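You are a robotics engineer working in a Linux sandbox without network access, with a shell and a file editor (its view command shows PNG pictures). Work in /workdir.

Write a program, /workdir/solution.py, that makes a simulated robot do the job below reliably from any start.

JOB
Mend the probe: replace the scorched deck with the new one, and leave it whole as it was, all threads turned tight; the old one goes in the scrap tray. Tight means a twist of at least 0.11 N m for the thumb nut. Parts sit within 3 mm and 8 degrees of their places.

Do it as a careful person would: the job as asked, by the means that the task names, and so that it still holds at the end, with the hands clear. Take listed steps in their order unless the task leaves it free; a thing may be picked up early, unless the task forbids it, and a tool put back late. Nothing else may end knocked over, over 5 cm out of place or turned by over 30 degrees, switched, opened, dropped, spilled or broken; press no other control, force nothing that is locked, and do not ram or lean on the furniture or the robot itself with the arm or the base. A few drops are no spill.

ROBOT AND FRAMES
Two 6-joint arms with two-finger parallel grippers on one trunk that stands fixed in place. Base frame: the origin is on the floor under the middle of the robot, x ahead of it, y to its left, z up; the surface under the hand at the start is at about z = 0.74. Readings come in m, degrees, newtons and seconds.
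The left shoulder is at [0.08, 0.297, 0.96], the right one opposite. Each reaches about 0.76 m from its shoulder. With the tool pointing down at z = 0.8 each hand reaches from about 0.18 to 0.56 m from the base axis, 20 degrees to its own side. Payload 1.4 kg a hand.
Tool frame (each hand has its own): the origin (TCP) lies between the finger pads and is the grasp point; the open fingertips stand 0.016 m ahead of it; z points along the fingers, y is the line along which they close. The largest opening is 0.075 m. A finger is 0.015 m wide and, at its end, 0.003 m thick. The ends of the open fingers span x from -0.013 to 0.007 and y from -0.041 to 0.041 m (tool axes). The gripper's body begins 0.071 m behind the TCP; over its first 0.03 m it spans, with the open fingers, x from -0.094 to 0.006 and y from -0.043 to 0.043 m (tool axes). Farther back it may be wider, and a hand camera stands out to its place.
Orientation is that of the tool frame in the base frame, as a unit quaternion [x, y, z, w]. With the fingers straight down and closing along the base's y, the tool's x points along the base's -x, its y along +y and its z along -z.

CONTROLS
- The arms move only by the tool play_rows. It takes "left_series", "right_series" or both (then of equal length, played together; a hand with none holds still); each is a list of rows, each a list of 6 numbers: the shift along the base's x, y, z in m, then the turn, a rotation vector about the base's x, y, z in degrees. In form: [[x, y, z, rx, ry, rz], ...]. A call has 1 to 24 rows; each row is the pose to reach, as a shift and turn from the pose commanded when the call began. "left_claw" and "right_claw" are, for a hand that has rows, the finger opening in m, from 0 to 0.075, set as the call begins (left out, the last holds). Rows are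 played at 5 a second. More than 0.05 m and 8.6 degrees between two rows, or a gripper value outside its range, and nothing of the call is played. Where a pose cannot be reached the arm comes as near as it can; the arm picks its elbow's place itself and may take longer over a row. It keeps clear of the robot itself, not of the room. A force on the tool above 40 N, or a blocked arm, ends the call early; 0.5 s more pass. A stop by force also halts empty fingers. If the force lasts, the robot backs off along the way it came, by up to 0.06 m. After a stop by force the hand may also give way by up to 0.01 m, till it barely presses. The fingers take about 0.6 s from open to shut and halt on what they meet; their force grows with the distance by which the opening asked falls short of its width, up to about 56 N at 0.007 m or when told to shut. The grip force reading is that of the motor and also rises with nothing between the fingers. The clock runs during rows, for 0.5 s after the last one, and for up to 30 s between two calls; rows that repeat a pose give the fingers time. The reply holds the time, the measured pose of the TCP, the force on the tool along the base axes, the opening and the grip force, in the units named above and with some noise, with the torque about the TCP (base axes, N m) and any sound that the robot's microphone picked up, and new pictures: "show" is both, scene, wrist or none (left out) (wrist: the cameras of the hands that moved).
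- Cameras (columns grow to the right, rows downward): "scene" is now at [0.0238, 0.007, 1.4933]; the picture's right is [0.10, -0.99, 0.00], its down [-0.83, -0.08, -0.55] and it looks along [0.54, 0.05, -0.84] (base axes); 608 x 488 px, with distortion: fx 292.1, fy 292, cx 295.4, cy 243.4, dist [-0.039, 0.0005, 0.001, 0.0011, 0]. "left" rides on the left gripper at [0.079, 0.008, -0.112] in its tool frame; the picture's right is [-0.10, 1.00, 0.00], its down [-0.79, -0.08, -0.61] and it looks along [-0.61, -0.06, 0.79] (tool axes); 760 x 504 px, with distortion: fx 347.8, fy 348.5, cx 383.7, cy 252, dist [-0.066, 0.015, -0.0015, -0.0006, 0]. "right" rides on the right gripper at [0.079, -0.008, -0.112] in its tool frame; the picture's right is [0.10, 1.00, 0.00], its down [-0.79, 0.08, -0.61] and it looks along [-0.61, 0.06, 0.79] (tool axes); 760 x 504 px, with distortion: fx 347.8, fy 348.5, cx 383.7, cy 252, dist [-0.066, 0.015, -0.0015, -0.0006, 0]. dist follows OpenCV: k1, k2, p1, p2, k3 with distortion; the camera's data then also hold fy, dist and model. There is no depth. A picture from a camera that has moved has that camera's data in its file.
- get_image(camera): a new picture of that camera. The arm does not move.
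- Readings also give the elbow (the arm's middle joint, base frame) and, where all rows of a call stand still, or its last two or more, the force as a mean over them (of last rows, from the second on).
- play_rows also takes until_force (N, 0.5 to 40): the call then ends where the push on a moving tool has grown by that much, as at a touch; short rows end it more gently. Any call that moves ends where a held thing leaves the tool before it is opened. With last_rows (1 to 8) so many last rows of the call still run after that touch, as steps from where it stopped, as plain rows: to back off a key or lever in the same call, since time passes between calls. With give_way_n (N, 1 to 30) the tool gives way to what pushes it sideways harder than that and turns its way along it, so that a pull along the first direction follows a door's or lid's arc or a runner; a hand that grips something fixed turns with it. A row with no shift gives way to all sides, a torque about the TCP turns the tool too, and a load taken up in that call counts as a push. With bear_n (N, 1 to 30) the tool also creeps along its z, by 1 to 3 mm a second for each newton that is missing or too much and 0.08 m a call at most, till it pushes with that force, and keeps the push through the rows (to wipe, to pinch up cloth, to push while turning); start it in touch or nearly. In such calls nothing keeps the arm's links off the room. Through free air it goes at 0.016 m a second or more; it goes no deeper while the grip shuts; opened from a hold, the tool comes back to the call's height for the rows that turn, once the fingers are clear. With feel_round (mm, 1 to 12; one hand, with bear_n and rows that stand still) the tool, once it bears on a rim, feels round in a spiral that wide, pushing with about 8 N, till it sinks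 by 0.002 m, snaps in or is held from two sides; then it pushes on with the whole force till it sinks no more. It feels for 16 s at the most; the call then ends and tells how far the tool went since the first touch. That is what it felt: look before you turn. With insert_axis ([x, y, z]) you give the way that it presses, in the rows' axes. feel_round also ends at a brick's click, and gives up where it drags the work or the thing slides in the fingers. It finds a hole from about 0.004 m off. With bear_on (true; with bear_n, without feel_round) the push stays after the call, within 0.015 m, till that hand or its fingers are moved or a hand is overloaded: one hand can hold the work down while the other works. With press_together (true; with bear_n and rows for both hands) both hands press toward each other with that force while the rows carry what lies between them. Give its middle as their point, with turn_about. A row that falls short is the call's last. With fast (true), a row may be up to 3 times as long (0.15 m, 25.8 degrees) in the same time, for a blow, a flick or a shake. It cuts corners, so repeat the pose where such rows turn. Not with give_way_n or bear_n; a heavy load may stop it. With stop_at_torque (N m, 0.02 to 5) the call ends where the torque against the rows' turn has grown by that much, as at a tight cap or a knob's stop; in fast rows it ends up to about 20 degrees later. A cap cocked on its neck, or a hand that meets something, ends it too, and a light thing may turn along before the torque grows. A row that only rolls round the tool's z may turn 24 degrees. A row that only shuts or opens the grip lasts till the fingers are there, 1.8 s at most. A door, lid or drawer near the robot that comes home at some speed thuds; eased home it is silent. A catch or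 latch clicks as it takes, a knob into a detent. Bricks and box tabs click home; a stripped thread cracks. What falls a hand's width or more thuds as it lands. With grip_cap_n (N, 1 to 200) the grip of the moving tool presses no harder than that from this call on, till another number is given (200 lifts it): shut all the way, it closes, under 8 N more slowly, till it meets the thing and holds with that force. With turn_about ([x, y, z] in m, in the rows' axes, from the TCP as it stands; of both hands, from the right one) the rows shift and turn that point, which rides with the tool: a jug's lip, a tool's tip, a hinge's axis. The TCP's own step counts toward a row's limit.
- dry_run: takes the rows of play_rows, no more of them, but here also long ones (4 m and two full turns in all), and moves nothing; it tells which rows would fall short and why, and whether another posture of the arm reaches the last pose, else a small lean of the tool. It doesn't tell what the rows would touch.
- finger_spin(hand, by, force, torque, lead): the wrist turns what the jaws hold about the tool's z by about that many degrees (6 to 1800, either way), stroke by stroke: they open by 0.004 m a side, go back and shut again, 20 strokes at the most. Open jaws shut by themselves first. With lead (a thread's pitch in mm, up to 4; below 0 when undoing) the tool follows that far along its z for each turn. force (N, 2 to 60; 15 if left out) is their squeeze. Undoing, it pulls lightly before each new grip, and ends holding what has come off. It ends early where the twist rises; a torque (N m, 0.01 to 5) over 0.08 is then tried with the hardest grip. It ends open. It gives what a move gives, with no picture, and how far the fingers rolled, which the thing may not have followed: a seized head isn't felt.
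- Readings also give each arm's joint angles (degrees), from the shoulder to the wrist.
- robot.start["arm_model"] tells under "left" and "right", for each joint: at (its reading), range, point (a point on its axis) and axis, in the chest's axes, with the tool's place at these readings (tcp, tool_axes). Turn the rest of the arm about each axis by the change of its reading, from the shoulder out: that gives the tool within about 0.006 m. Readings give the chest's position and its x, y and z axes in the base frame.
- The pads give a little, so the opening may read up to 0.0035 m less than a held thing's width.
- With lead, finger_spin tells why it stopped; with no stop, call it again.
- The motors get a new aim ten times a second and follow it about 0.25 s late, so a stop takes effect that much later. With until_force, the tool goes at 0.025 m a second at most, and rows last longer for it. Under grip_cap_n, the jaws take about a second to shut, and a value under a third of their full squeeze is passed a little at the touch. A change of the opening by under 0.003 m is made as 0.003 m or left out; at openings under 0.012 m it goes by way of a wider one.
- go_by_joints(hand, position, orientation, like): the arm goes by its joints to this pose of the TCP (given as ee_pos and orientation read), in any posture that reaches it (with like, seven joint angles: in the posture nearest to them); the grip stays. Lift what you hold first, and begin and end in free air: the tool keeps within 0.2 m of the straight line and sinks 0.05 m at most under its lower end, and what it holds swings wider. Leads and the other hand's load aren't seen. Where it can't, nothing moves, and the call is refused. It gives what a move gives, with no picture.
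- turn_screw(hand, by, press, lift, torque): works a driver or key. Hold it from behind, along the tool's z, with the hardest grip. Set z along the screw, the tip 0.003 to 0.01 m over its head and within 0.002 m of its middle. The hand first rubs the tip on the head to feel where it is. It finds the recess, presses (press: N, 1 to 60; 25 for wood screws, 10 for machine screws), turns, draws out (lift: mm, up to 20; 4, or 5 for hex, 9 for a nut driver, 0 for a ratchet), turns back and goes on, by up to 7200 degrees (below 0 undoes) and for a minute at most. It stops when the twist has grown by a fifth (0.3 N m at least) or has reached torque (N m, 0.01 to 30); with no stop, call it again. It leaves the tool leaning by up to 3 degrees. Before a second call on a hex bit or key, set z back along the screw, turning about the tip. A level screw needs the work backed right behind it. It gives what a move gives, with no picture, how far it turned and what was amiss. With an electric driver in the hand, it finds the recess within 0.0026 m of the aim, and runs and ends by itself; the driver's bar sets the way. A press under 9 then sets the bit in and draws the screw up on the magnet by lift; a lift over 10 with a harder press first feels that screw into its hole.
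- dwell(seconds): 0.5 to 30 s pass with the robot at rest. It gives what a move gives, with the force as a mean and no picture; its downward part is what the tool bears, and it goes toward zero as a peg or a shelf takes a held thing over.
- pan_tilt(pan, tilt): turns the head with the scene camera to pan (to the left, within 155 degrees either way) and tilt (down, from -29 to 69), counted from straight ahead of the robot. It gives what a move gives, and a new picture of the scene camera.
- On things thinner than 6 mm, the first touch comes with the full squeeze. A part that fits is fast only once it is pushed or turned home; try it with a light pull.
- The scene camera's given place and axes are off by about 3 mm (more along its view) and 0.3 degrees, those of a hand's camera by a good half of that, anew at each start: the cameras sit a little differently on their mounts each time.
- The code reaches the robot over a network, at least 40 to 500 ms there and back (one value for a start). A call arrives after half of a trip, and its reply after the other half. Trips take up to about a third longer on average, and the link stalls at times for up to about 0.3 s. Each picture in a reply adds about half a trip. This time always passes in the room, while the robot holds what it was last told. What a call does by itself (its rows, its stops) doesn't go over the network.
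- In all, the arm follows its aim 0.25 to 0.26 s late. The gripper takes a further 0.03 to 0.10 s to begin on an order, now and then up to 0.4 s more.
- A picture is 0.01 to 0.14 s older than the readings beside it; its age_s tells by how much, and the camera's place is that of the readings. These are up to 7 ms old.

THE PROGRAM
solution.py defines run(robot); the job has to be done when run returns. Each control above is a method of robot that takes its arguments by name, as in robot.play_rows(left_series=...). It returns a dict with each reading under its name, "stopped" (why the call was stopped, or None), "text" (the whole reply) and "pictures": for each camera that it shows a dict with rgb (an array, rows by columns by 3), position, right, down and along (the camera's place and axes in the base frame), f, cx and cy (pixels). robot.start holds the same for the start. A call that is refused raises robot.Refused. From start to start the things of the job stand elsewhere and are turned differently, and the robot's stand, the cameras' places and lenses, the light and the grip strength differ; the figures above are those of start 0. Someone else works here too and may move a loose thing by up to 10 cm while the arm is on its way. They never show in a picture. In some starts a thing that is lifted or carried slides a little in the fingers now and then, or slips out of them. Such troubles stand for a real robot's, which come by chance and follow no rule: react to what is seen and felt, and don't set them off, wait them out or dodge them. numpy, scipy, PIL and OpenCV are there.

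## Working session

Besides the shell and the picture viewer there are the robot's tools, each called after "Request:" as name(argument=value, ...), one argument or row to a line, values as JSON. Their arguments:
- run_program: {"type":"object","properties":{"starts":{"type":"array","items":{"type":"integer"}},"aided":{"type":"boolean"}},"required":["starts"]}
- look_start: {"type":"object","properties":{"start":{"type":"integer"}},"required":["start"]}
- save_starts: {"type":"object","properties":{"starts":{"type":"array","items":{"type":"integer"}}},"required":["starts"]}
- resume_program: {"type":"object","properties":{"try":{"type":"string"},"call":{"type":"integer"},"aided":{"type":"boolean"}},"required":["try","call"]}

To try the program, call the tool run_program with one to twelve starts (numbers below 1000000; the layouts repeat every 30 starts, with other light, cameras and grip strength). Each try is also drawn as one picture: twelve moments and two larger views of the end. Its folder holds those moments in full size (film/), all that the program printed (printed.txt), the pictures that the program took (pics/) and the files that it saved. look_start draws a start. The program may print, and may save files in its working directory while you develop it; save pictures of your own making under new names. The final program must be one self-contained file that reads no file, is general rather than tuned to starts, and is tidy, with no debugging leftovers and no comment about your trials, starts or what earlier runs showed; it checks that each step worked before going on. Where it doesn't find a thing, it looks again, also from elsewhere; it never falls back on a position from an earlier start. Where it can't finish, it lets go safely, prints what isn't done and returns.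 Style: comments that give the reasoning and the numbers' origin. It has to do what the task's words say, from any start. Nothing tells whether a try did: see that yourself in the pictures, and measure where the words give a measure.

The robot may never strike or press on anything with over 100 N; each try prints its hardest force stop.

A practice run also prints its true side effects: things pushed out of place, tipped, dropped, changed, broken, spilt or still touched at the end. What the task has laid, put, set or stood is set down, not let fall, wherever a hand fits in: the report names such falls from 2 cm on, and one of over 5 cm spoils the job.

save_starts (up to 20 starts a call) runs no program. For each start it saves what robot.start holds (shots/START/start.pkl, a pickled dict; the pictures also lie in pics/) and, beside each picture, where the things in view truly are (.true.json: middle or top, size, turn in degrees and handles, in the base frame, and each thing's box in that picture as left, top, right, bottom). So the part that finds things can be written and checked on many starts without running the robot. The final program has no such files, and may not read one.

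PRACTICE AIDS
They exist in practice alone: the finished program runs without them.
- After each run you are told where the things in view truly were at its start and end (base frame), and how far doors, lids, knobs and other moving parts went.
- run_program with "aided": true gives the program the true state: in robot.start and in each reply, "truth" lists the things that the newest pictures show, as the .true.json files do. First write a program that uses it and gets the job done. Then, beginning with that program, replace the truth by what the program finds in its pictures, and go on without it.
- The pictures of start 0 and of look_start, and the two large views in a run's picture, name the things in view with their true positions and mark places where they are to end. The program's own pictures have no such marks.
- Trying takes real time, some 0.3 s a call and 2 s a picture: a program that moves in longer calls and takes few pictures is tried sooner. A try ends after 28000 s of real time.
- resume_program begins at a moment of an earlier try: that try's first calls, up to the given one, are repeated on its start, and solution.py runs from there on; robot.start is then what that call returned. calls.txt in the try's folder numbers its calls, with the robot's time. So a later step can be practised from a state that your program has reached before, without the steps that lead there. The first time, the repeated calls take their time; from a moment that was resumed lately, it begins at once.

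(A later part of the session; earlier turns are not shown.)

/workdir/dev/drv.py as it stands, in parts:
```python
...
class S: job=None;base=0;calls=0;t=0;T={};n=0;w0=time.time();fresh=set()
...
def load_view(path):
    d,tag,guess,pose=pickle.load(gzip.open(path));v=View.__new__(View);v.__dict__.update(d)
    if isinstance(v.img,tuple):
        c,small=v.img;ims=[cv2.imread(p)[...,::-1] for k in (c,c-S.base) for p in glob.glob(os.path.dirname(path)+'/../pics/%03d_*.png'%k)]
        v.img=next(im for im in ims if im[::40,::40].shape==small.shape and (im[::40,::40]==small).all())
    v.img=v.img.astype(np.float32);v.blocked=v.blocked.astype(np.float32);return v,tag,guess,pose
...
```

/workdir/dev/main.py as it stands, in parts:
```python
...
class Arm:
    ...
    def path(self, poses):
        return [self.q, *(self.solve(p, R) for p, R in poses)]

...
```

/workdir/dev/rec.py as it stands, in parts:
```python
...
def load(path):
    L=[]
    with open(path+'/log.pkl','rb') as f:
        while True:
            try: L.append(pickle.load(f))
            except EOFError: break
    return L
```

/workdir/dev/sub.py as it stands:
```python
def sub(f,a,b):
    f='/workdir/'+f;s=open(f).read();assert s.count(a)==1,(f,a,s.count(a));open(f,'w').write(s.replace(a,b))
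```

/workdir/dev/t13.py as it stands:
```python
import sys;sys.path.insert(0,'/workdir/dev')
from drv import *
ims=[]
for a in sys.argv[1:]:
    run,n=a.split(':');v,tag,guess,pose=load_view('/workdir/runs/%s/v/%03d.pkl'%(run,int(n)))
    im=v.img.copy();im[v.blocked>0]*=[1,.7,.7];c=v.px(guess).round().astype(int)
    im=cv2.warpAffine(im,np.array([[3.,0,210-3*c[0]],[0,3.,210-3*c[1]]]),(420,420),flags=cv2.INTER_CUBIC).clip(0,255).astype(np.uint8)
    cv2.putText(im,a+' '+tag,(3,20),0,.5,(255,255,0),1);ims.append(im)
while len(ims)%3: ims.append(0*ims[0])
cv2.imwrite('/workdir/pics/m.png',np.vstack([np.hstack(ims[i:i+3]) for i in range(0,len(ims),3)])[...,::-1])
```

```bash
cd /workdir; sed -n '/STEP 12/,/\[24[0-9] /p' runs/025_start0/log.txt | cut -c1-185
```

```text
[148 307] STEP 12 take off the scorched deck wall 464
[148 307] OFF scorched deck
[150 312]     #132 locate scorched deck [321.4 202.2 771.9] d [-0.5 -0.4  1.9] tilt 1.2 yaw -0 good 0.73 share 1.00 | true err [ 4. -5.  2.] yaw 115 tilt 0
[150 312]     #133 keyed scorched deck [321.5 202.2 772.1] d [-0.4 -0.5  2.1] tilt 2.0 yaw 145 good 0.69 share 1.00 | true err [ 4. -5.  2.] yaw -100 tilt 0
[151 314]     #134 locate scorched deck [321.6 202.1 770.2] d [ 0.1 -0.1 -1.9] tilt 0.6 yaw -0 good 0.86 share 1.00 | true err [ 5. -5.  0.] yaw 115 tilt 0
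[151 314]     #135 keyed scorched deck [321.6 202.  770.2] d [ 0.1 -0.1 -1.9] tilt 0.9 yaw 144 good 0.76 share 1.00 | true err [ 5. -5.  0.] yaw -101 tilt 0
[155 319]     #136 locate scorched deck [321.9 202.3 770.1] d [ 0.3  0.3 -0.1] tilt 0.5 yaw -0 good 0.81 share 1.00 | true err [ 5. -5.  0.] yaw 115 tilt 0
[155 319]     #137 keyed scorched deck [321.8 202.3 770.1] d [ 0.2  0.3 -0.1] tilt 0.6 yaw 144 good 0.71 share 1.00 | true err [ 5. -5.  0.] yaw -101 tilt 0
[156 321]    shut scorched deck [-0.97  0.5  -0.63] 0.0486
[156 321]     #138 held scorched deck [321.8 202.1 770.2] d [-0.5 -0.5  0.1] tilt 0.4 yaw 144 good 0.68 share 0.86 | true err [ 5. -4.  0.] yaw -102 tilt 0
[157 322]    slide 38 [ 0.04 -0.21 -0.17] [ 1.3 -0.6 -1. ]
[157 322]     #139 held scorched deck [321.8 202.4 778. ] d [-0.1  0.   0.1] tilt 0.5 yaw 144 good 0.67 share 0.86 | true err [ 5. -4.  1.] yaw -102 tilt 0
[157 322]     #140 probe [322.3 202.4 739.4] d [ 0.4 -0.3 -0.6] tilt 0.5 yaw -0 good 0.86 share 0.53 | true err [ 4. -4. -1.] yaw 115 tilt 0
[158 324]    slide 69 [ 0.16 -0.26 -0.89] [ 0.   0.6 -2.1]
[158 324]     #141 held scorched deck [322.4 202.  808.3] d [ 0.  -0.  -0.1] tilt 0.2 yaw 144 good 0.69 share 0.86 | true err [ 4. -4.  1.] yaw -102 tilt 0
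[158 324]     #142 probe [322.3 202.3 739.7] d [ 0.1 -0.1 -0.3] tilt 0.1 yaw -0 good 0.85 share 0.48 | true err [ 4. -4. -0.] yaw 115 tilt 0
[159 326]    slide 101 [-0.49  0.32 -1.3 ] [-0.2  0.5 -0.7]
[159 326]     #143 held scorched deck [321.9 202.4 839.1] d [ 0.1 -0.1 -0.3] tilt 0.3 yaw 144 good 0.74 share 0.86 | true err [ 5. -4.  1.] yaw -102 tilt 1
[159 326]     #144 probe [322.  202.5 739.8] d [-0.3  0.2 -0.2] tilt 0.0 yaw -0 good 0.88 share 0.52 | true err [ 4. -4. -0.] yaw 115 tilt 0
[160 328]    slide 132 [-1.33 -0.04 -1.32] [ 0.9  0.2 -0.8]
[160 328]     #145 held scorched deck [320.7 202.4 870.7] d [ 0. -0. -0.] tilt 0.3 yaw 144 good 0.74 share 0.86 | true err [ 5. -4.  1.] yaw -102 tilt 0
[160 328]     #146 probe [321.5 202.5 739.9] d [-0.5 -0.  -0.1] tilt 0.0 yaw 0 good 0.90 share 0.54 | true err [ 3. -4. -0.] yaw 115 tilt 0
[160 328] STEP 13 put the scorched deck in the tray wall 486
[160 328] SCRAP left [array([-0.01,  0.01,  0.  ]), -45] [425.51  29.49 744.  ]
[162 333]     #147 held scorched deck [419.9  29.9 804.9] d [-0.1 -0.2 -0.1] tilt 1.0 yaw 84 good 0.74 share 0.86 | true err [ 3. -4.  1.] yaw -100 tilt 0
[162 333]     #148 locate scrap tray [448.3  18.6 746.1] d [ 7.9 -2.5  6.1] tilt 0.8 yaw 10 good 0.83 share 0.74 | true err [ 2. -3.  6.] yaw -1 tilt 0
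[162 333] TROUBLE the scrap tray is out of reach
[164 337] PARK scorched deck left 0 [290. -10. 740.] cost 1.4
[165 341]     #149 held scorched deck [290.7  -8.9 761.5] d [-0.   0.  -0.1] tilt 0.5 yaw 111 good 0.83 share 0.86 | true err [ 1. -6.  3.] yaw -101 tilt 2
[166 343]    down [-0.89  0.8   1.89] [-1.8  3.1  3.1]
[168 345]     #150 locate scorched deck [288.8  -9.6 742.9] d [-0.3 -0.4  1. ] tilt 0.4 yaw 111 good 0.97 share 1.00 | true err [-0. -7.  3.] yaw -101 tilt 0
[168 345]     #151 keyed scorched deck [288.8  -9.6 742.9] d [-0.3 -0.4  1.1] tilt 0.7 yaw -59 good 0.97 share 1.00 | true err [-0. -7.  3.] yaw 89 tilt 0
[168 345] PICK scorched deck left 0 0 [289.03  -9.85 742.64] cost 1.2
[170 349]     #152 locate scorched deck [291.6  -9.9 741.1] d [ 2.6 -0.  -1.6] tilt 0.8 yaw -0 good 0.95 share 1.00 | true err [ 3. -7.  1.] yaw 148 tilt 0
[170 349]     #153 keyed scorched deck [291.6  -9.9 741.1] d [ 2.6 -0.  -1.5] tilt 1.2 yaw -59 good 0.92 share 1.00 | true err [ 3. -7.  1.] yaw 89 tilt 0
[171 351]     #154 locate scorched deck [291.3  -9.8 741.2] d [-0.2  0.1  0.1] tilt 0.9 yaw -59 good 0.97 share 1.00 | true err [ 2. -7.  1.] yaw 89 tilt 0
[171 351]     #155 keyed scorched deck [291.3  -9.8 741.2] d [-0.2  0.1  0. ] tilt 1.1 yaw -61 good 0.92 share 1.00 | true err [ 2. -7.  1.] yaw 87 tilt 0
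[173 353]     #156 locate scorched deck [291.1 -10.  741.1] d [-0.2 -0.2  0.1] tilt 0.9 yaw -0 good 0.94 share 1.00 | true err [ 2. -7.  1.] yaw 148 tilt 0
[173 353]     #157 keyed scorched deck [291.1 -10.1 741.1] d [-0.1 -0.2  0.1] tilt 1.0 yaw -61 good 0.89 share 1.00 | true err [ 2. -7.  1.] yaw 87 tilt 0
[174 355]    shut scorched deck [ 1.36 -1.07 -0.82] 0.0489
[174 355]     #158 held scorched deck [290.5 -10.3 741.4] d [-0.3 -0.3  0. ] tilt 0.8 yaw -61 good 0.87 share 0.82 | true err [ 2. -6.  1.] yaw 87 tilt 0
[174 355] SCRAP left [array([0.  , 0.01, 0.  ]), -45] [446.46  29.48 744.  ]
[176 360]     #159 held scorched deck [444.8  26.6 805.3] d [ 0.  -0.1 -0.1] tilt 0.6 yaw -87 good 0.83 share 0.82 | true err [ 4. -5.  0.] yaw 87 tilt 0
[176 360]     #160 locate scrap tray [449.5  18.  744.4] d [ 1.2 -0.6 -1.7] tilt 0.6 yaw 10 good 0.77 share 0.68 | true err [ 3. -4.  4.] yaw -1 tilt 0
[176 360] SCRAP left [array([0.  , 0.01, 0.  ]), -45] [447.62  28.84 744.  ]
[177 362]     #161 held scorched deck [446.1  28.4 777.9] d [0.  0.2 0.3] tilt 0.4 yaw -88 good 0.82 share 0.82 | true err [ 4. -6.  1.] yaw 86 tilt 0
[177 362]     #162 locate scrap tray [449.9  17.7 744.8] d [ 0.5 -0.3  0.4] tilt 0.5 yaw 10 good 0.85 share 0.75 | true err [ 4. -4.  5.] yaw -1 tilt 0
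[178 364]    down [-1.35 -1.17  0.35] [0.1 0.2 4.2]
[180 366]     #163 locate scorched deck [445.4  27.1 745.3] d [-1.3 -0.2  1. ] tilt 0.5 yaw -88 good 0.96 share 1.00 | true err [ 2. -6.  1.] yaw 86 tilt 0
[180 366]     #164 keyed scorched deck [445.4  27.  745.3] d [-1.3 -0.2  1. ] tilt 0.7 yaw -86 good 0.92 share 1.00 | true err [ 2. -6.  1.] yaw 88 tilt 0
[180 366] STEP 14 put on the new deck wall 530
[180 366] PICK new deck left -20 0 [258.36  94.83 743.05] cost 0.2
[182 372]     #165 locate new deck [258.9  88.8 739.7] d [ 0.6 -6.  -3.3] tilt 0.6 yaw -79 good 0.97 share 1.00 | true err [ 4. -7. -0.] yaw 90 tilt 0
[182 372]     #166 keyed new deck [258.9  88.8 739.7] d [ 0.6 -6.1 -3.4] tilt 0.8 yaw -80 good 0.95 share 1.00 | true err [ 4. -7. -0.] yaw 89 tilt 0
[183 373]     #167 locate new deck [258.5  88.5 739.8] d [-0.5 -0.2  0.2] tilt 0.5 yaw -0 good 0.95 share 1.00 | true err [ 3. -7. -0.] yaw 169 tilt 0
[183 373]     #168 keyed new deck [258.5  88.5 739.9] d [-0.5 -0.2  0.2] tilt 0.5 yaw -83 good 0.91 share 1.00 | true err [ 3. -7. -0.] yaw 86 tilt 0
[186 377]     #169 locate new deck [258.6  88.3 739.8] d [ 0.1 -0.2 -0. ] tilt 0.5 yaw -83 good 0.94 share 1.00 | true err [ 4. -8. -0.] yaw 86 tilt 0
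[186 377]     #170 keyed new deck [258.6  88.3 739.8] d [ 0.2 -0.2 -0. ] tilt 0.5 yaw -83 good 0.91 share 1.00 | true err [ 4. -8. -0.] yaw 86 tilt 0
[187 379]    shut new deck [ 0.91 -0.65 -0.49] 0.0491
[187 379]     #171 held new deck [257.8  88.4 740.2] d [-0.4 -0.2  0.2] tilt 0.3 yaw -83 good 0.89 share 0.83 | true err [ 3. -8.  0.] yaw 86 tilt 0
[187 379] PARK new deck left 20 [305.  80. 740.] cost 1.7
[189 386]     #172 held new deck [303.6  78.6 759.3] d [ 0.1 -0.  -0.1] tilt 0.2 yaw -39 good 0.89 share 0.83 | true err [ 6. -5.  0.] yaw 87 tilt 0
[190 388]    down [-1.71  0.04 -0.56] [-0.2 -0.1  6.2]
[192 390]     #173 locate new deck [301.5  79.4 740.4] d [-1.8 -0.6  1. ] tilt 0.4 yaw -0 good 0.98 share 1.00 | true err [ 4. -6.  0.] yaw 126 tilt 0
[192 390]     #174 keyed new deck [301.5  79.4 740.4] d [-1.8 -0.6  1. ] tilt 0.5 yaw -37 good 0.93 share 1.00 | true err [ 4. -6.  0.] yaw 89 tilt 0
[192 390] PICK new deck left -95 -12 [301.53  79.36 740.41] cost 3.1
[194 397]     #175 locate new deck [302.1  78.7 740. ] d [ 0.6 -0.7 -0.4] tilt 0.1 yaw -37 good 0.86 share 1.00 | true err [ 4. -6. -0.] yaw 89 tilt 0
[194 397]     #176 keyed new deck [302.1  78.7 740. ] d [ 0.6 -0.7 -0.4] tilt 0.2 yaw -37 good 0.88 share 1.00 | true err [ 4. -6. -0.] yaw 89 tilt 0
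[195 398]     #177 locate new deck [301.7  78.7 740.2] d [-0.4 -0.1  0.2] tilt 0.3 yaw -37 good 0.90 share 1.00 | true err [ 4. -6.  0.] yaw 89 tilt 0
[195 398]     #178 keyed new deck [301.7  78.7 740.2] d [-0.4 -0.1  0.2] tilt 0.4 yaw -37 good 0.88 share 1.00 | true err [ 4. -6.  0.] yaw 89 tilt 0
[200 405]     #179 locate new deck [302.3  79.2 740.3] d [0.6 0.4 0.1] tilt 0.2 yaw -0 good 0.90 share 1.00 | true err [ 4. -6.  0.] yaw 126 tilt 0
[200 405]     #180 keyed new deck [302.3  79.1 740.3] d [0.6 0.4 0.1] tilt 0.2 yaw -37 good 0.87 share 1.00 | true err [ 4. -6.  0.] yaw 89 tilt 0
[201 407]    shut new deck [ 1.69  0.52 -0.77] 0.0489
[201 407]     #181 held new deck [300.9  79.  740.5] d [-0.7  0.6 -0.2] tilt 0.3 yaw -37 good 0.85 share 0.85 | true err [ 3. -7.  0.] yaw 89 tilt 0
[201 407] ON new deck
[204 418]     #182 held new deck [320.  201.9 884.1] d [-0.  -0.1 -0.1] tilt 0.1 yaw 144 good 0.89 share 0.86 | true err [ 5. -3.  0.] yaw 89 tilt 1
[204 418]     #183 probe [322.7 201.6 739.5] d [ 1.2 -0.9 -0.5] tilt 0.1 yaw -0 good 0.91 share 0.55 | true err [ 5. -4. -1.] yaw 115 tilt 0
[209 425]     #184 held new deck [322.5 201.9 866.4] d [-0.  0.  0.] tilt 0.4 yaw 144 good 0.90 share 0.86 | true err [ 5. -2.  0.] yaw 89 tilt 1
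[209 425]     #185 probe [323.  202.5 739.4] d [ 0.2  0.9 -0.6] tilt 0.1 yaw -0 good 0.90 share 0.53 | true err [ 5. -3. -1.] yaw 115 tilt 0
[209 425]    off [-0.46 -0.64  2.39]
[210 426]    slide 117 [-0.85 -1.03  6.07] [1.4 0.4 7. ]
[211 428]    slide 134 [-0.68 -0.93 -0.25] [ 0.3  0.  -2.5]
[211 428]     #186 held new deck [322.3 201.5 873.8] d [-0.  -0.   0.1] tilt 0.1 yaw 144 good 0.88 share 0.85 | true err [ 5. -2.  1.] yaw 89 tilt 1
[211 428]     #187 probe [322.6 202.2 739.4] d [-0.4 -0.4 -0.6] tilt 0.1 yaw -0 good 0.92 share 0.54 | true err [ 5. -4. -1.] yaw 115 tilt 0
[215 432]     #188 held new deck [321.8 202.2 866.6] d [ 0. -0. -0.] tilt 0.4 yaw 144 good 0.90 share 0.86 | true err [ 5. -3. -0.] yaw 89 tilt 1
[215 432]     #189 probe [322.9 202.1 739.4] d [ 0.3 -0.  -0.6] tilt 0.1 yaw -0 good 0.90 share 0.53 | true err [ 5. -4. -1.] yaw 115 tilt 0
[215 432]    off [-1.03  0.07  2.61]
[218 436]     #190 held new deck [321.9 202.2 866.4] d [ 0.  0. -0.] tilt 0.4 yaw 144 good 0.89 share 0.86 | true err [ 6. -3.  0.] yaw 89 tilt 1
[218 436]     #191 probe [323.1 202.1 739.4] d [ 0.2 -0.  -0.6] tilt 0.1 yaw -0 good 0.90 share 0.54 | true err [ 5. -4. -1.] yaw 115 tilt 0
[218 436]    off [-1.17  0.11  2.4 ]
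[221 440]     #192 held new deck [322.8 201.8 867.5] d [-0. -0.  0.] tilt 0.3 yaw 144 good 0.89 share 0.85 | true err [ 5. -3.  1.] yaw 89 tilt 1
[221 440]     #193 probe [322.8 201.5 739.4] d [-0.3 -0.6 -0.6] tilt 0.0 yaw -0 good 0.89 share 0.54 | true err [ 5. -4. -1.] yaw 115 tilt 0
[221 440]    off [-0.04  0.31  3.51]
[222 442]    slide 117 [-0.22 -0.36  0.34] [1.9 0.4 1.6]
[223 443]    slide 97 [ 0.11 -0.09  0.78] [0.  0.3 2.1]
[224 444]    slide 87 [ 0.79 -0.91  9.91] [0.6 1.8 8.7]
[225 445]    slide 97 [-2.22 -1.19  2.07] [ 1.4  0.3 -0.7]
[226 446]    slide 87 [ 0.34 -0.9   9.97] [-0.5  1.3  8.3]
[227 447]    slide 97 [-1.12  0.63  0.33] [-2.3  1.2 -0.6]
[228 448]    slide 87 [ 0.24 -0.12  9.64] [2.7 2.  9.8]
[229 450]    slide 97 [-2.74  1.04  1.08] [ 4.   0.8 -0.8]
[230 451]    slide 87 [-2.05 -0.66 10.19] [-0.1  2.2  7.1]
[231 452]    slide 97 [-3.48  0.54  0.41] [-4.   1.3  1. ]
[232 453]    slide 87 [-2.06  0.45  9.76] [0.5 0.3 7.9]
[233 454]    slide 97 [-3.52  0.63  0.88] [ 1.5 -0.2  0.9]
[234 456]    slide 87 [-2.26 -2.05 10.21] [-1.4  2.   8.5]
[235 457]    slide 97 [-4.93 -0.02  0.54] [-3.9  1.2  0.1]
[236 458]    slide 87 [-4.06  0.07  9.65] [1.4 1.3 9. ]
[236 458] TROUBLE the new deck does not take the key rod
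[238 461] ON new deck
[239 463]     #194 held new deck [320.5 200.9 883.8] d [0.1 0.1 0.1] tilt 1.1 yaw 144 good 0.88 share 0.86 | true err [ 6. -3.  1.] yaw 89 tilt 2
[239 463]     #195 probe [316.4 201.5 739.3] d [-6.4 -0.  -0.7] tilt 0.0 yaw 0 good 0.88 share 0.59 | true err [ 5. -5. -1.] yaw 102 tilt 0
[244 470]     #196 held new deck [316.  202.2 866.5] d [ 0.  0. -0.] tilt 0.5 yaw 144 good 0.90 share 0.86 | true err [ 5. -3.  0.] yaw 89 tilt 1
```

```bash
cd /workdir; sed -n '/STEP 22/,/\[43[0-2] /p' runs/025_start16/log.txt | cut -c1-185; grep -n "ON shell" -A42 runs/025_start16/log.txt | cut -c1-170 | grep -v "probe\b" | head -40
```

```text
[385 739] STEP 22 tighten the nut wall 1050
[387 742]     #286 lid [ 282.5 -124.2  740.3] d [ 0.7 -1.7  0.3] tilt 0.4 yaw 0 good 0.92 share 0.97 | true err [ 3. -2.  0.] yaw 160 tilt 0
[387 742]     #287 nut [ 282.5 -124.3  741.8] d [ 0.  -0.1  1.5] tilt 0.4 yaw -0 good 0.98 share 1.00 
[387 742]    RISE 1.50
[389 748]     #288 lid [ 282.7 -124.2  740.4] d [ 0.2 -0.   0.4] tilt 0.4 yaw 0 good 0.90 share 0.93 | true err [ 4. -2.  0.] yaw 160 tilt 0
[389 748]     #289 nut [ 282.6 -124.3  741.5] d [-0.  -0.   1.2] tilt 0.4 yaw -0 good 0.98 share 1.00 
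[389 748]    RISE 1.18
[391 750]     #290 lid [ 282.1 -123.7  740.3] d [-0.6  0.6  0.3] tilt 0.3 yaw 0 good 0.90 share 0.87 | true err [ 3. -2.  0.] yaw 160 tilt 0
[391 750]     #291 nut [ 282.1 -123.7  741.6] d [ 0.  -0.   1.3] tilt 0.3 yaw -0 good 0.98 share 1.00 
[391 750]    RISE 1.31
[392 753]    shut probe [-1.58  0.44  1.38] 0.0224
[392 753]     #292 held probe [ 282.  -123.7  740.6] d [0.  0.1 0.6] tilt 0.5 yaw -0 good 0.94 share 0.88 | true err [ 3. -3.  1.] yaw 160 tilt 0
[393 756]     #293 held probe [ 279.5 -129.3  839.3] d [-0.1  0.2  0.2] tilt 1.7 yaw -0 good 0.97 share 0.89 | true err [ 2. -5.  2.] yaw 160 tilt 2
[394 758]     #294 base [ 280.3 -128.1  830.2] d [ 0.8  1.2 -9.2] tilt 0.6 yaw -0 good 0.80 share 0.99 | true err [ 3. -4. -7.] yaw 160 tilt 2
[395 761]     #295 base [ 280.3 -127.3  830.7] d [0.  0.8 0.6] tilt 1.0 yaw -0 good 0.76 share 0.83 | true err [ 3. -3. -6.] yaw 160 tilt 2
[396 763]     #296 base [ 291.4 -134.6  833.1] d [11.2 -7.3  2.4] tilt 3.6 yaw -0 good 0.75 share 0.82 | true err [ 8. -7. -4.] yaw 139 tilt 5
[397 764]     #297 base [ 295.2 -129.5  833.7] d [3.7 5.1 0.6] tilt 3.2 yaw -0 good 0.52 share 0.58 | true err [11. -5. -3.] yaw 132 tilt 4
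[398 767]    helper shut 0.0573
[399 768]    twist -24 0.040 [ 0.03 -0.04  0.03] [-0.08 -0.17 -0.05] lag 1.23 [10.36  4.89  1.37] [(0.901, -132.0), (0.959, -92.0)]
[400 770]    twist -48 0.125 [ 0.18 -0.19  0.15] [-0.26 -0.06 -0.1 ] lag 1.91 [12.35  4.58  0.5 ] [(0.901, -132.0), (0.959, -92.0)]
[401 772]    !! ['the left forearm leant on something, up to 9 N'] None
[401 772]    twist -58 0.090 [ 0.02 -0.18  0.09] [-0.05 -0.01 -0.09] lag 1.68 [12.66  3.83 -0.39] [(0.901, -132.0), (0.959, -92.0)]
[402 773]    twist -68 0.070 [ 0.   -0.17  0.06] [-0.04 -0.08 -0.08] lag 1.33 [13.11  4.7  -0.66] [(0.901, -132.0), (0.959, -92.0)]
[403 775]    twist -78 0.060 [ 0.04 -0.2   0.06] [-0.04 -0.03 -0.06] lag 0.85 [12.87  5.47 -0.92] [(0.901, -132.0), (0.959, -92.0)]
[404 776]    twist -102 0.060 [ 0.   -0.18  0.06] [ 0.   -0.02 -0.06] lag 0.65 [13.99  4.89 -1.46] [(0.901, -132.0), (0.959, -92.0)]
[405 778]    twist -126 0.065 [-0.12 -0.08  0.06] [ 0.13 -0.13 -0.07] lag 0.41 [14.49  5.04 -2.22] [(0.901, -132.0), (0.959, -92.0)]
[406 780]    twist -150 0.045 [-0.12 -0.01  0.06] [ 0.16 -0.14 -0.03] lag 0.30 [15.32  4.95 -2.54] [(0.901, -132.0), (0.959, -92.0)]
[407 782]    twist -174 0.050 [-0.18  0.01  0.06] [ 0.19 -0.24 -0.04] lag 0.35 [15.44  4.64 -2.8 ] [(0.901, -132.0), (0.959, -92.0)]
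[408 783]    twist -198 0.055 [-0.17  0.05  0.06] [ 0.15 -0.29 -0.05] lag 0.29 [15.64  4.37 -2.94] [(0.901, -132.0), (0.959, -92.0)]
[409 785]    twist -216 0.090 [-0.12  0.03  0.11] [ 0.09 -0.27 -0.07] lag 0.99 [14.87  3.71 -2.99] [(0.901, -132.0), (0.959, -92.0)]
[411 788]     #298 lid [ 310.6 -114.6  835.7] d [ 4.9 10.2 -0.8] tilt 3.8 yaw -0 good 0.87 share 0.93 | true err [ 7. -1.  3.] yaw 138 tilt 3
[411 788]     #299 nut [ 311.1 -114.9  836. ] d [ 0.5 -0.2  0.4] tilt 3.8 yaw -0 good 0.86 share 0.88 
[411 788]    RISE 0.33
[417 801]    twist -10 -0.080 [ 0.03  0.   -0.1 ] [-0.01 -0.02  0.06] lag -71.78 [4.07 2.31 2.36] [(0.897, -138.0), (0.954, 55.0)]
[418 803]    twist -20 0.120 [0.1  0.01 0.13] [-0.09 -0.09 -0.11] lag -68.02 [2.57 0.52 2.55] [(0.897, -138.0), (0.954, 55.0)]
[419 804]    twist -30 0.160 [ 0.04 -0.03  0.18] [-0.04 -0.1  -0.14] lag -66.82 [ 2.37 -0.2   2.48] [(0.897, -138.0), (0.954, 55.0)]
[420 806]    twist -40 0.165 [0.11 0.06 0.2 ] [-0.11 -0.16 -0.13] lag -66.06 [ 2.45 -0.55  2.3 ] [(0.897, -138.0), (0.954, 55.0)]
[421 807]    twist -50 0.195 [ 0.1  -0.02  0.22] [-0.17 -0.1  -0.17] lag -65.45 [ 2.57 -0.49  2.23] [(0.897, -138.0), (0.954, 55.0)]
[422 809]    twist -60 0.235 [0.11 0.02 0.26] [-0.2  -0.13 -0.21] lag -64.92 [ 2.69 -0.36  2.07] [(0.897, -138.0), (0.954, 55.0)]
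[426 815]     #300 held probe [ 318.  -117.8  836.9] d [ 0.5  0.7 -0.9] tilt 1.3 yaw -3 good 0.13 share 0.88 | true err [  8. -14.   5.] yaw 137 tilt 3
[427 816]    down [ 55.9    5.76 142.53] [-0.2  0.4 -4.6]
[427 816] TROUBLE something lies where the probe was to go
[430 820]     #301 held probe [ 368.1 -177.5  875.7] d [-0.2 -5.3 -5. ] tilt 14.2 yaw -6 good 0.15 share 0.91 | true err [  4. -10.   5.] yaw 141 tilt 27
363:[271 519] ON shell
364-[273 524]     #217 held shell [ 286.  -124.3  881.4] d [ 0.2 -0.  -0.1] tilt 0.2 yaw -0 good 0.68 share 0.78 | true err [ 4. -2.  1.] yaw 155 tilt 0
366-[278 532]     #219 held shell [ 284.5 -122.5  835.8] d [-0.5 -0.3  0.3] tilt 0.3 yaw -0 good 0.62 share 0.78 | true err [ 3. -2.  1.] yaw 155 tilt 0
368-[278 532]    off [ 0.65 -0.85  1.79]
369-[283 539]     #221 held shell [ 284.4 -121.2  836.6] d [ 0.3  0.4 -0.2] tilt 0.3 yaw -0 good 0.63 share 0.78 | true err [ 3. -1.  1.] yaw 155 tilt 0
371-[283 539]    off [ 0.66 -0.05  2.63]
372-[284 540]    slide 87 [1.84 0.45 4.43] [1.3 1.2 5.6]
373-[285 542]    slide 104 [ 0.49 -0.61 -0.78] [-0.7 -1.3 -1.8]
374-[285 542]     #223 held shell [ 282.1 -124.   843.4] d [-2.  -2.2  0.2] tilt 2.9 yaw -0 good 0.61 share 0.78 | true err [ 1. -4.  3.] yaw 154 tilt 3
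376-[291 550]     #225 held shell [ 282.4 -124.2  837.3] d [-0.1 -0.1  0.1] tilt 0.6 yaw -0 good 0.55 share 0.78 | true err [ 3. -2.  1.] yaw 155 tilt 1
378-[291 550]    off [-1.81 -3.12  3.32]
379-[293 553]     #227 held shell [ 284.4 -122.   836. ] d [-0.2 -0.3  0.1] tilt 0.3 yaw -0 good 0.52 share 0.78 | true err [ 2. -2.  1.] yaw 154 tilt 0
381-[293 553]    off [ 0.39 -0.87  2.03]
382-[294 555]    slide 87 [1.91 0.77 5.42] [2.8 1.3 5.3]
383-[295 556]    slide 104 [-0.89 -1.9  -0.99] [-0.1 -0.4 -0.9]
384-[295 556]     #229 held shell [ 280.7 -125.3  843.3] d [-2.2 -2.2  0.3] tilt 3.2 yaw -0 good 0.54 share 0.78 | true err [ 2. -3.  3.] yaw 154 tilt 3
386-[300 563]     #231 held shell [ 284.2 -121.1  836.5] d [ 0.6  0.6 -0.4] tilt 0.3 yaw -0 good 0.58 share 0.78 | true err [ 4. -2.  0.] yaw 154 tilt 0
388-[300 563]    off [-0.07  0.13  2.48]
389-[301 565]    slide 87 [ 0.77 -0.47 -1.54] [0.9 1.8 0.6]
390-[302 566]    slide 71 [-1.38 -0.77 -0.37] [ 0.4 -1.8  0.5]
391-[303 568]    slide 56 [-0.75 -0.99  1.03] [-0.1 -0.5  2.7]
392-[304 569]    slide 42 [-1.3  -1.29 -0.7 ] [-0.4  0.2  0.5]
393-[305 570]    slide 27 [-1.65 -1.54 12.22] [-1.3 -1.  10.4]
394-[305 570] TROUBLE the shell sticks
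395-[307 574] PARK shell right 0 [ 410. -130.  740.] cost 0.7
396-[308 577]     #233 held shell [ 410.  -127.4  758.5] d [0.8 0.6 0.2] tilt 1.2 yaw -13 good 0.61 share 0.78 | true err [ 4. -2.  0.] yaw 154 tilt 1
397-[309 578]    down [-3.08 -0.67 -0.78] [-4.  -1.   2.7]
398-[311 581]     #234 locate shell [ 406.7 -130.8  740.3] d [ 0.1 -0.1  1.1] tilt 0.1 yaw -0 good 0.83 share 1.00 | true err [ 4. -4.  0.] yaw 167 tilt 0
399-[311 581] PICK shell right 0 0 [ 406.66 -130.82  740.26] cost 0.0
400-[313 584]     #235 locate shell [ 405.9 -129.7  739.3] d [-0.7  1.2 -0.9] tilt 0.2 yaw -13 good 0.84 share 1.00 | true err [ 3. -3. -1.] yaw 154 tilt 0
401-[314 586]     #236 locate shell [ 405.6 -129.6  739.5] d [-0.3  0.   0.2] tilt 0.2 yaw -0 good 0.83 share 1.00 | true err [ 3. -3. -0.] yaw 167 tilt 0
402-[316 589]     #237 locate shell [ 405.4 -129.1  739.7] d [-0.3  0.5  0.1] tilt 0.2 yaw -0 good 0.76 share 0.98 | true err [ 2. -2. -0.] yaw 167 tilt 0
403-[317 591]    shut shell [-0.32  1.34 -0.75] 0.0566
404-[317 591]     #238 held shell [ 405.8 -130.2  740.1] d [ 0.7 -0.8  0.3] tilt 0.1 yaw -14 good 0.63 share 0.78 | true err [ 3. -2.  0.] yaw 152 tilt 0
405:[317 591] ON shell
406-[319 595]     #239 held shell [ 284.5 -121.9  883.3] d [ 0.1 -0.1 -0. ] tilt 0.2 yaw -0 good 0.66 share 0.78 | true err [ 3. -3.  1.] yaw 153 tilt 0
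408-[323 602]     #241 held shell [ 284.  -121.9  836.4] d [-0.1 -0.   0.1] tilt 0.2 yaw -0 good 0.63 share 0.78 | true err [ 3. -2.  1.] yaw 153 tilt 0
410-[323 602]    off [0.46 0.13 2.39]
411-[324 603]    slide 87 [ 0.56 -0.15 -0.78] [0.5 1.1 0.4]
412-[325 604]    slide 71 [-0.22 -0.23 -0.39] [ 0.4 -0.6  0.3]
```

View /workdir/runs/025_start16/film.png

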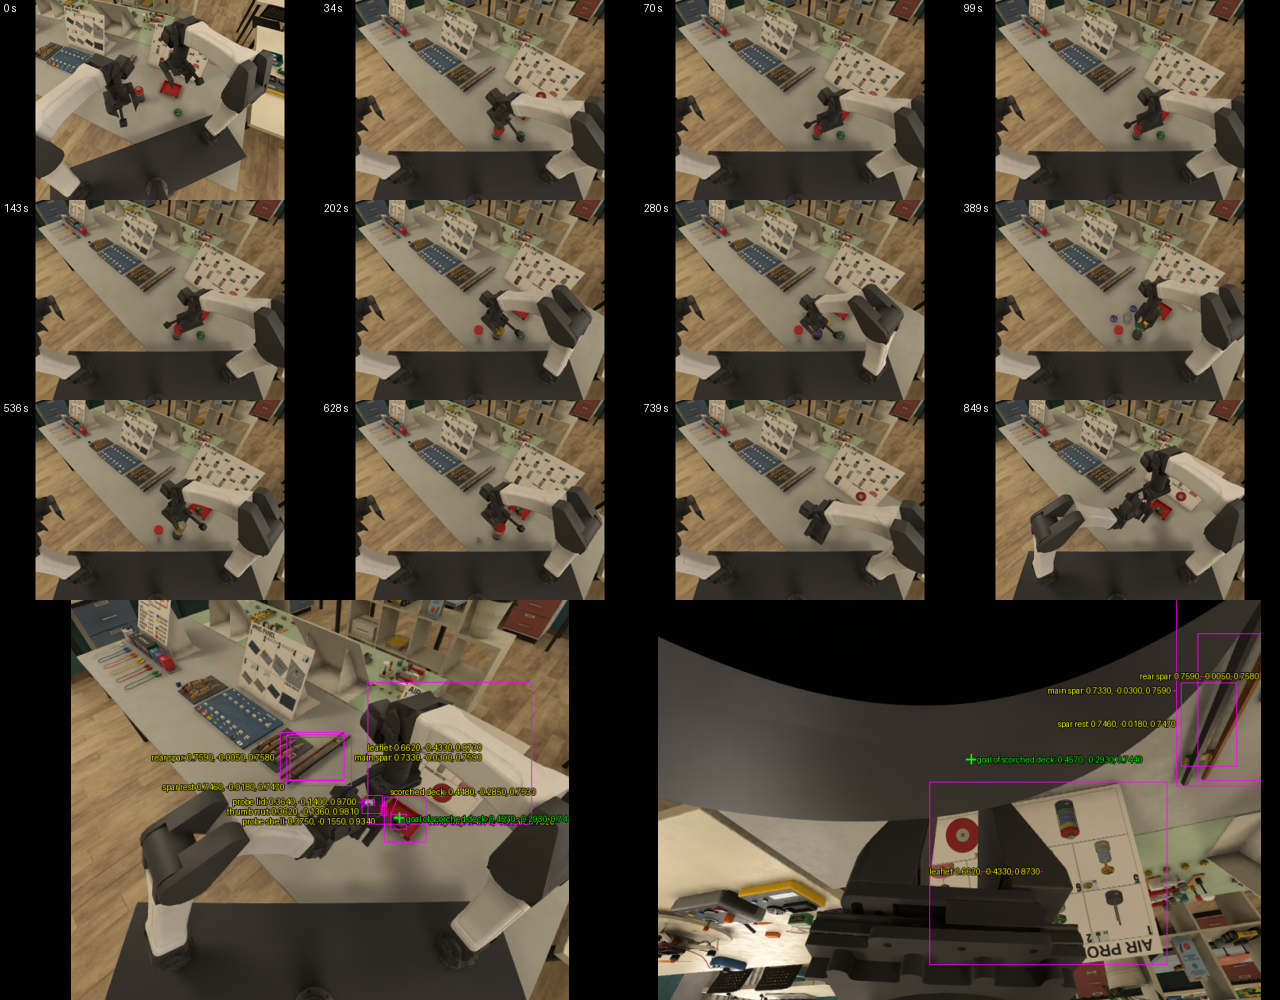

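```bash
cd /workdir; cat > dev/cl.py <<'EOF'
import pickle,sys,numpy as np
f=open('/workdir/runs/%s/calls.pkl'%sys.argv[1],'rb');a,b=int(sys.argv[2]),int(sys.argv[3])
while True:
    try: c,n,kw,r=pickle.load(f)
    except EOFError: break
    if a<=c<=b:
        print(c,n[:5],[k[0]+str(len(v)) for k,v in kw.items() if 'series' in k],*['%s %s %s F%s o%.3f'%(s[0],np.delete(r[s+'_joint angles'],2).round().astype(int),r[s+'_ee_pos'],np.round(r[s+'_force']).astype(int),r[s+'_opening']) for s in ('left','right')])
EOF
python3 dev/cl.py 025_start16 393 401; python3 dev/cl.py 025_start16 409 417;python3 dev/cl.py 025_start16 422 427; echo; python3 dev/cl.py 024_start13 385 391; ls runs/025_start16/film
```

```text
393 play_ ['r10'] l [ 59   0 166 -63  90   0] [0.2484, -0.0112, 0.9034] F[2 0 2] o0.075 r [ 46   2 105  76  88 -98] [0.2785, -0.1282, 0.9683] F[ 0  1 -4] o0.022
394 play_ ['l7'] l [ 59  14 157 -67  90   2] [0.2652, -0.0507, 0.8873] F[0 1 1] o0.075 r [ 46   2 105  76  88 -98] [0.2785, -0.1281, 0.9685] F[ 0  1 -5] o0.022
395 play_ ['l6'] l [ 60  21 150 -68  90   0] [0.2795, -0.0774, 0.8748] F[0 1 1] o0.075 r [ 46   2 105  76  88 -98] [0.2786, -0.1279, 0.9687] F[ 0  0 -6] o0.022
396 play_ ['l5'] l [ 61  25 144 -65  90   1] [0.2856, -0.1014, 0.871] F[-2  2  2] o0.075 r [ 46   2 105  76  89 -98] [0.2801, -0.1295, 0.9695] F[ 1  0 -5] o0.022
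397 play_ ['l5'] l [ 60  31 139 -71  90  -1] [0.3023, -0.1237, 0.873] F[-1  1  2] o0.075 r [ 46   2 105  75  89 -98] [0.2805, -0.1272, 0.9693] F[ 0  0 -5] o0.022
398 play_ ['l6'] l [ 60  26 138 -57  89  -1] [0.3021, -0.1151, 0.872] F[-5  1  0] o0.057 r [ 46   2 105  74  89 -98] [0.2882, -0.1234, 0.9715] F[ 3 -1 -3] o0.022
399 play_ ['r5'] l [ 59  26 138 -57  89  -1] [0.3032, -0.1149, 0.871] F[-2  0  1] o0.057 r [ 46   4 102  72  89 -75] [0.2885, -0.1228, 0.9695] F[ 1  0 -2] o0.022
400 play_ ['r5'] l [ 59  26 138 -56  89   0] [0.3037, -0.114, 0.8701] F[-3  0  1] o0.057 r [ 44   8  98  72  89 -53] [0.2902, -0.1224, 0.969] F[ 1 -2 -1] o0.022
401 play_ ['r4'] l [ 59  26 138 -56  88   0] [0.303, -0.1137, 0.869] F[-2  1  0] o0.057 r [ 43   9  97  72  89 -44] [0.2905, -0.1228, 0.9683] F[ 1 -2 -1] o0.022
409 play_ ['r5'] l [ 59  26 137 -56  89  -2] [0.3054, -0.1115, 0.8679] F[-2 -1  0] o0.057 r [ 28   1 106  70  90 100] [0.2967, -0.1212, 0.9676] F[ 4  2 -1] o0.022
410 play_ ['r3'] l [ 59  26 137 -55  91  -1] [0.3101, -0.1086, 0.8673] F[-1  0 -1] o0.057 r [ 28   1 106  71  90 100] [0.296, -0.123, 0.9672] F[0 0 0] o0.043
411 play_ ['r11'] l [ 59  26 137 -55  91  -2] [0.3099, -0.108, 0.8656] F[0 0 0] o0.057 r [ 41  11  94  74  89 -27] [0.2844, -0.126, 0.9718] F[3 1 1] o0.043
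412 play_ ['r5'] l [ 59  26 137 -55  91  -1] [0.311, -0.1068, 0.8651] F[0 1 0] o0.057 r [ 40  17  87  76  89 -28] [0.3061, -0.1144, 0.9712] F[-2  0  0] o0.043
413 play_ ['r4'] l [ 59  26 137 -54  91  -1] [0.311, -0.1064, 0.8643] F[1 0 0] o0.057 r [ 41  17  87  77  89 -28] [0.3052, -0.1117, 0.9716] F[ 0 -3  2] o0.043
414 play_ ['r4'] l [ 59  26 137 -54  91  -1] [0.3106, -0.1052, 0.8626] F[-1  0  0] o0.057 r [ 40  17  87  76  89 -28] [0.3062, -0.1134, 0.9699] F[2 3 3] o0.043
415 play_ ['r4'] l [ 59  26 137 -54  91  -1] [0.3101, -0.1042, 0.8608] F[-2  0  0] o0.057 r [ 40  17  88  76  88 -28] [0.305, -0.1126, 0.9686] F[0 0 2] o0.043
416 play_ ['r14'] l [ 59  26 137 -54  90  -1] [0.3091, -0.1058, 0.8622] F[-1  1 -1] o0.057 r [32 17 88 77 89 37] [0.3059, -0.1126, 0.9705] F[2 0 2] o0.022
417 play_ ['r10'] l [ 59  26 137 -54  92   0] [0.3128, -0.1045, 0.8637] F[-1 -1  0] o0.057 r [ 39  18  86  77  88 -18] [0.3081, -0.1116, 0.9718] F[ 0 -1  0] o0.022
422 play_ ['r4'] l [ 59  26 137 -54  90  -1] [0.3103, -0.1061, 0.8637] F[-1  1  0] o0.057 r [33 18 85 78 89 23] [0.3081, -0.1131, 0.9724] F[ 2 -1  1] o0.022
423 play_ ['r11'] l [ 59  26 137 -54  90  -1] [0.3087, -0.1071, 0.8637] F[1 1 0] o0.057 r [29  9 97 77 91 92] [0.3073, -0.1179, 0.9721] F[ 1 -1  1] o0.022
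424 play_ ['l5'] l [ 57  21 133 -42  91  -1] [0.3242, -0.1022, 0.8836] F[-1 -1 -2] o0.075 r [29  9 97 76 91 94] [0.3117, -0.1147, 0.9721] F[ 2  1 -2] o0.022
425 play_ ['l6'] l [ 57  18 133 -38  91  -1] [0.3223, -0.0957, 0.8863] F[ 0 -3 -3] o0.075 r [29  9 97 76 90 94] [0.3111, -0.1121, 0.9725] F[ 0  0 -3] o0.022
426 play_ ['r16'] l [ 57  18 133 -38  91  -1] [0.3223, -0.0958, 0.8862] F[-1 -1 -2] o0.075 r [29  9 97 76 90 94] [0.3115, -0.1122, 0.9725] F[ 2  1 -2] o0.022
427 play_ ['r20'] l [ 57  18 133 -38  92  -1] [0.3254, -0.0939, 0.8863] F[ 0 -1 -2] o0.075 r [27 13 81 87 90 94] [0.3303, -0.1112, 1.0172] F[ 0  0 -5] o0.022

385 play_ ['l10'] l [ 11   4 103  75  89 100] [0.334, 0.201, 0.9697] F[ 1  1 -4] o0.023 r [ 61  26 147 -70  88   1] [0.2738, 0.0952, 0.868] F[ 1 -1  2] o0.075
386 play_ ['r5'] l [ 11   4 103  75  89 100] [0.3341, 0.2008, 0.9699] F[ 0  0 -4] o0.023 r [ 61  34 137 -69  88   2] [0.2885, 0.1335, 0.8525] F[-1 -1  0] o0.075
387 play_ ['r5'] l [ 11   4 103  75  89 100] [0.3343, 0.2009, 0.9702] F[-1  1 -5] o0.023 r [ 60  39 127 -64  87   1] [0.3141, 0.1633, 0.8486] F[-1 -1  1] o0.075
388 play_ ['r4'] l [ 11   4 103  75  89 100] [0.3342, 0.201, 0.9705] F[ 0  0 -5] o0.023 r [ 60  43 121 -62  87   1] [0.3286, 0.1832, 0.8449] F[-1 -2  1] o0.075
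389 play_ ['r3'] l [ 11   4 103  75  89 100] [0.3343, 0.201, 0.9706] F[ 0  0 -5] o0.023 r [ 60  44 116 -59  87   0] [0.3352, 0.1973, 0.8458] F[-2 -2  1] o0.075
390 play_ ['r6'] l [ 11   4 103  75  89 100] [0.3345, 0.201, 0.9708] F[ 0  1 -4] o0.023 r [ 60  44 116 -59  87   0] [0.335, 0.1973, 0.8454] F[0 0 0] o0.057
391 play_ ['l5'] l [ 11   6 102  73  90  76] [0.3317, 0.2021, 0.966] F[-2  1 -4] o0.023 r [ 60  44 116 -58  87   0] [0.3333, 0.1963, 0.8413] F[ 0 -1  0] o0.057
00_0s.png
01_34s.png
02_70s.png
03_99s.png
04_143s.png
05_202s.png
06_280s.png
07_389s.png
08_536s.png
09_628s.png
10_739s.png
11_849s.png
```

```bash
cd /workdir; grep -h -B3 -A3 "TROUBLE the scorched" runs/025_start16/log.txt runs/025_start5/log.txt | cut -c1-170; python3 dev/t13.py 025_start16:122 025_start5:162 025_start0:136 025_start0:183 025_start0:185 025_start0:146
```

```text
[139 299] STEP 12 take off the scorched deck wall 464
[139 299] OFF scorched deck
[141 304]     #122 locate scorched deck [ 278.5 -124.8  773.1] d [-4.2 -3.5  3.1] tilt 0.3 yaw -0 good 0.46 share 1.00 | true err [-1. -5.  3.] yaw 155 tilt 0
[141 304] TROUBLE the scorched deck is not where it was
[144 308]     #123 locate probe [ 284.8 -121.5  740.3] d [ 2.2 -0.2  0.3] tilt 1.1 yaw -0 good 0.86 share 1.00 | true err [ 5. -2.  0.] yaw 155 tilt 0
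[144 308] OFF scorched deck
[145 310]     #124 locate scorched deck [ 282.2 -123.7  768.7] d [-2.6 -2.1 -1.3] tilt 0.3 yaw -0 good 0.83 share 1.00 | true err [ 3. -4. -1.] yaw 155 tilt 0
--
[176 372]     #161 locate scrap tray [707.3  65.5 742.3] d [-0.4 -0.4  0.1] tilt 0.2 yaw 90 good 0.73 share 0.79 | true err [7. 6. 2.] yaw -180 tilt 0
[177 374]    down [ 1.89 -3.49  3.21] [ 1.8 -1.2 -0.8]
[179 377]     #162 locate scorched deck [694.8  73.8 748.1] d [-3.6 -1.   0.8] tilt 0.3 yaw -96 good 0.48 share 1.00 | true err [8. 3. 4.] yaw 39 tilt 0
[179 377] TROUBLE the scorched deck is not where it was
[182 383]     #163 locate scorched deck [699.2  74.  742.9] d [ 0.9 -0.8 -4.4] tilt 0.5 yaw -96 good 0.83 share 1.00 | true err [12.  3. -1.] yaw 39 tilt 0
[182 383]     #164 keyed scorched deck [699.2  74.  743. ] d [ 0.9 -0.8 -4.3] tilt 0.8 yaw -47 good 0.89 share 1.00 | true err [12.  3. -1.] yaw 88 tilt 0
[182 383] STEP 14 put on the new deck wall 533Traceback (most recent call last):
  File "/workdir/dev/t13.py", line 5, in <module>
    run,n=a.split(':');v,tag,guess,pose=load_view('/workdir/runs/%s/v/%03d.pkl'%(run,int(n)))
                                        ~~~~~~~~~^^^^^^^^^^^^^^^^^^^^^^^^^^^^^^^^^^^^^^^^^^^^
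  File "/workdir/dev/drv.py", line 36, in load_view
    v.img=next(im for im in ims if im[::40,::40].shape==small.shape and (im[::40,::40]==small).all())
          ~~~~^^^^^^^^^^^^^^^^^^^^^^^^^^^^^^^^^^^^^^^^^^^^^^^^^^^^^^^^^^^^^^^^^^^^^^^^^^^^^^^^^^^^^^^
StopIteration
```

View /workdir/pics/m.png

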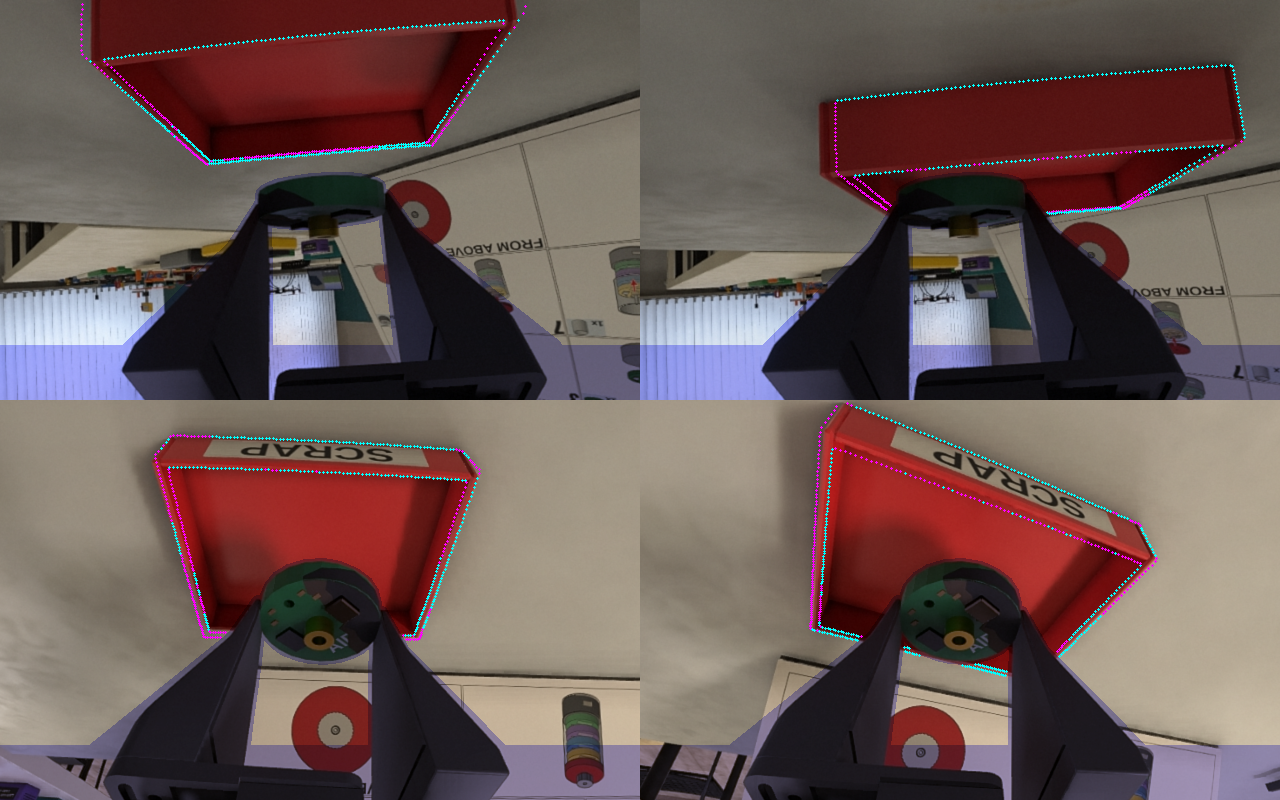

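```bash
cd /workdir; ls runs/025_start16/pics/*.png | sed -n '4,12p;120,124p' | cut -d/ -f4 | tr '\n' ' '; sed -n '1,3p;141,142p' runs/025_start16/calls.txt | cut -c1-150; PYTHONPATH=dev python3 - <<'EOF'
from sub import sub
sub('dev/drv.py',"ims=[cv2.imread(p)[...,::-1] for k in (c,c-S.base) for p in glob.glob(os.path.dirname(path)+'/../pics/%03d_*.png'%k)]","ims=(cv2.imread(p)[...,::-1] for p in sorted(glob.glob(os.path.dirname(path)+'/../pics/*.png'),key=lambda p:abs(int(os.path.basename(p).split('_')[0])-c-1)))")
EOF
time python3 dev/t13.py 025_start16:122 025_start5:162 025_start0:136 025_start0:183 025_start0:185 025_start0:146
```

```text
006_scene.png 007_right.png 008_right.png 013_right.png 015_right.png 017_right.png 018_right.png 020_right.png 021_right.png 264_right.png 267_right.png 268_right.png 270_right.png 277_right.png 1 0.9 s go_by_joints
2 4.2 s play_rows
3 5.2 s go_by_joints
141 303.6 s play_rows
142 305.5 s dwell
real	0m4.841s
user	0m3.286s
sys	0m0.161s
```

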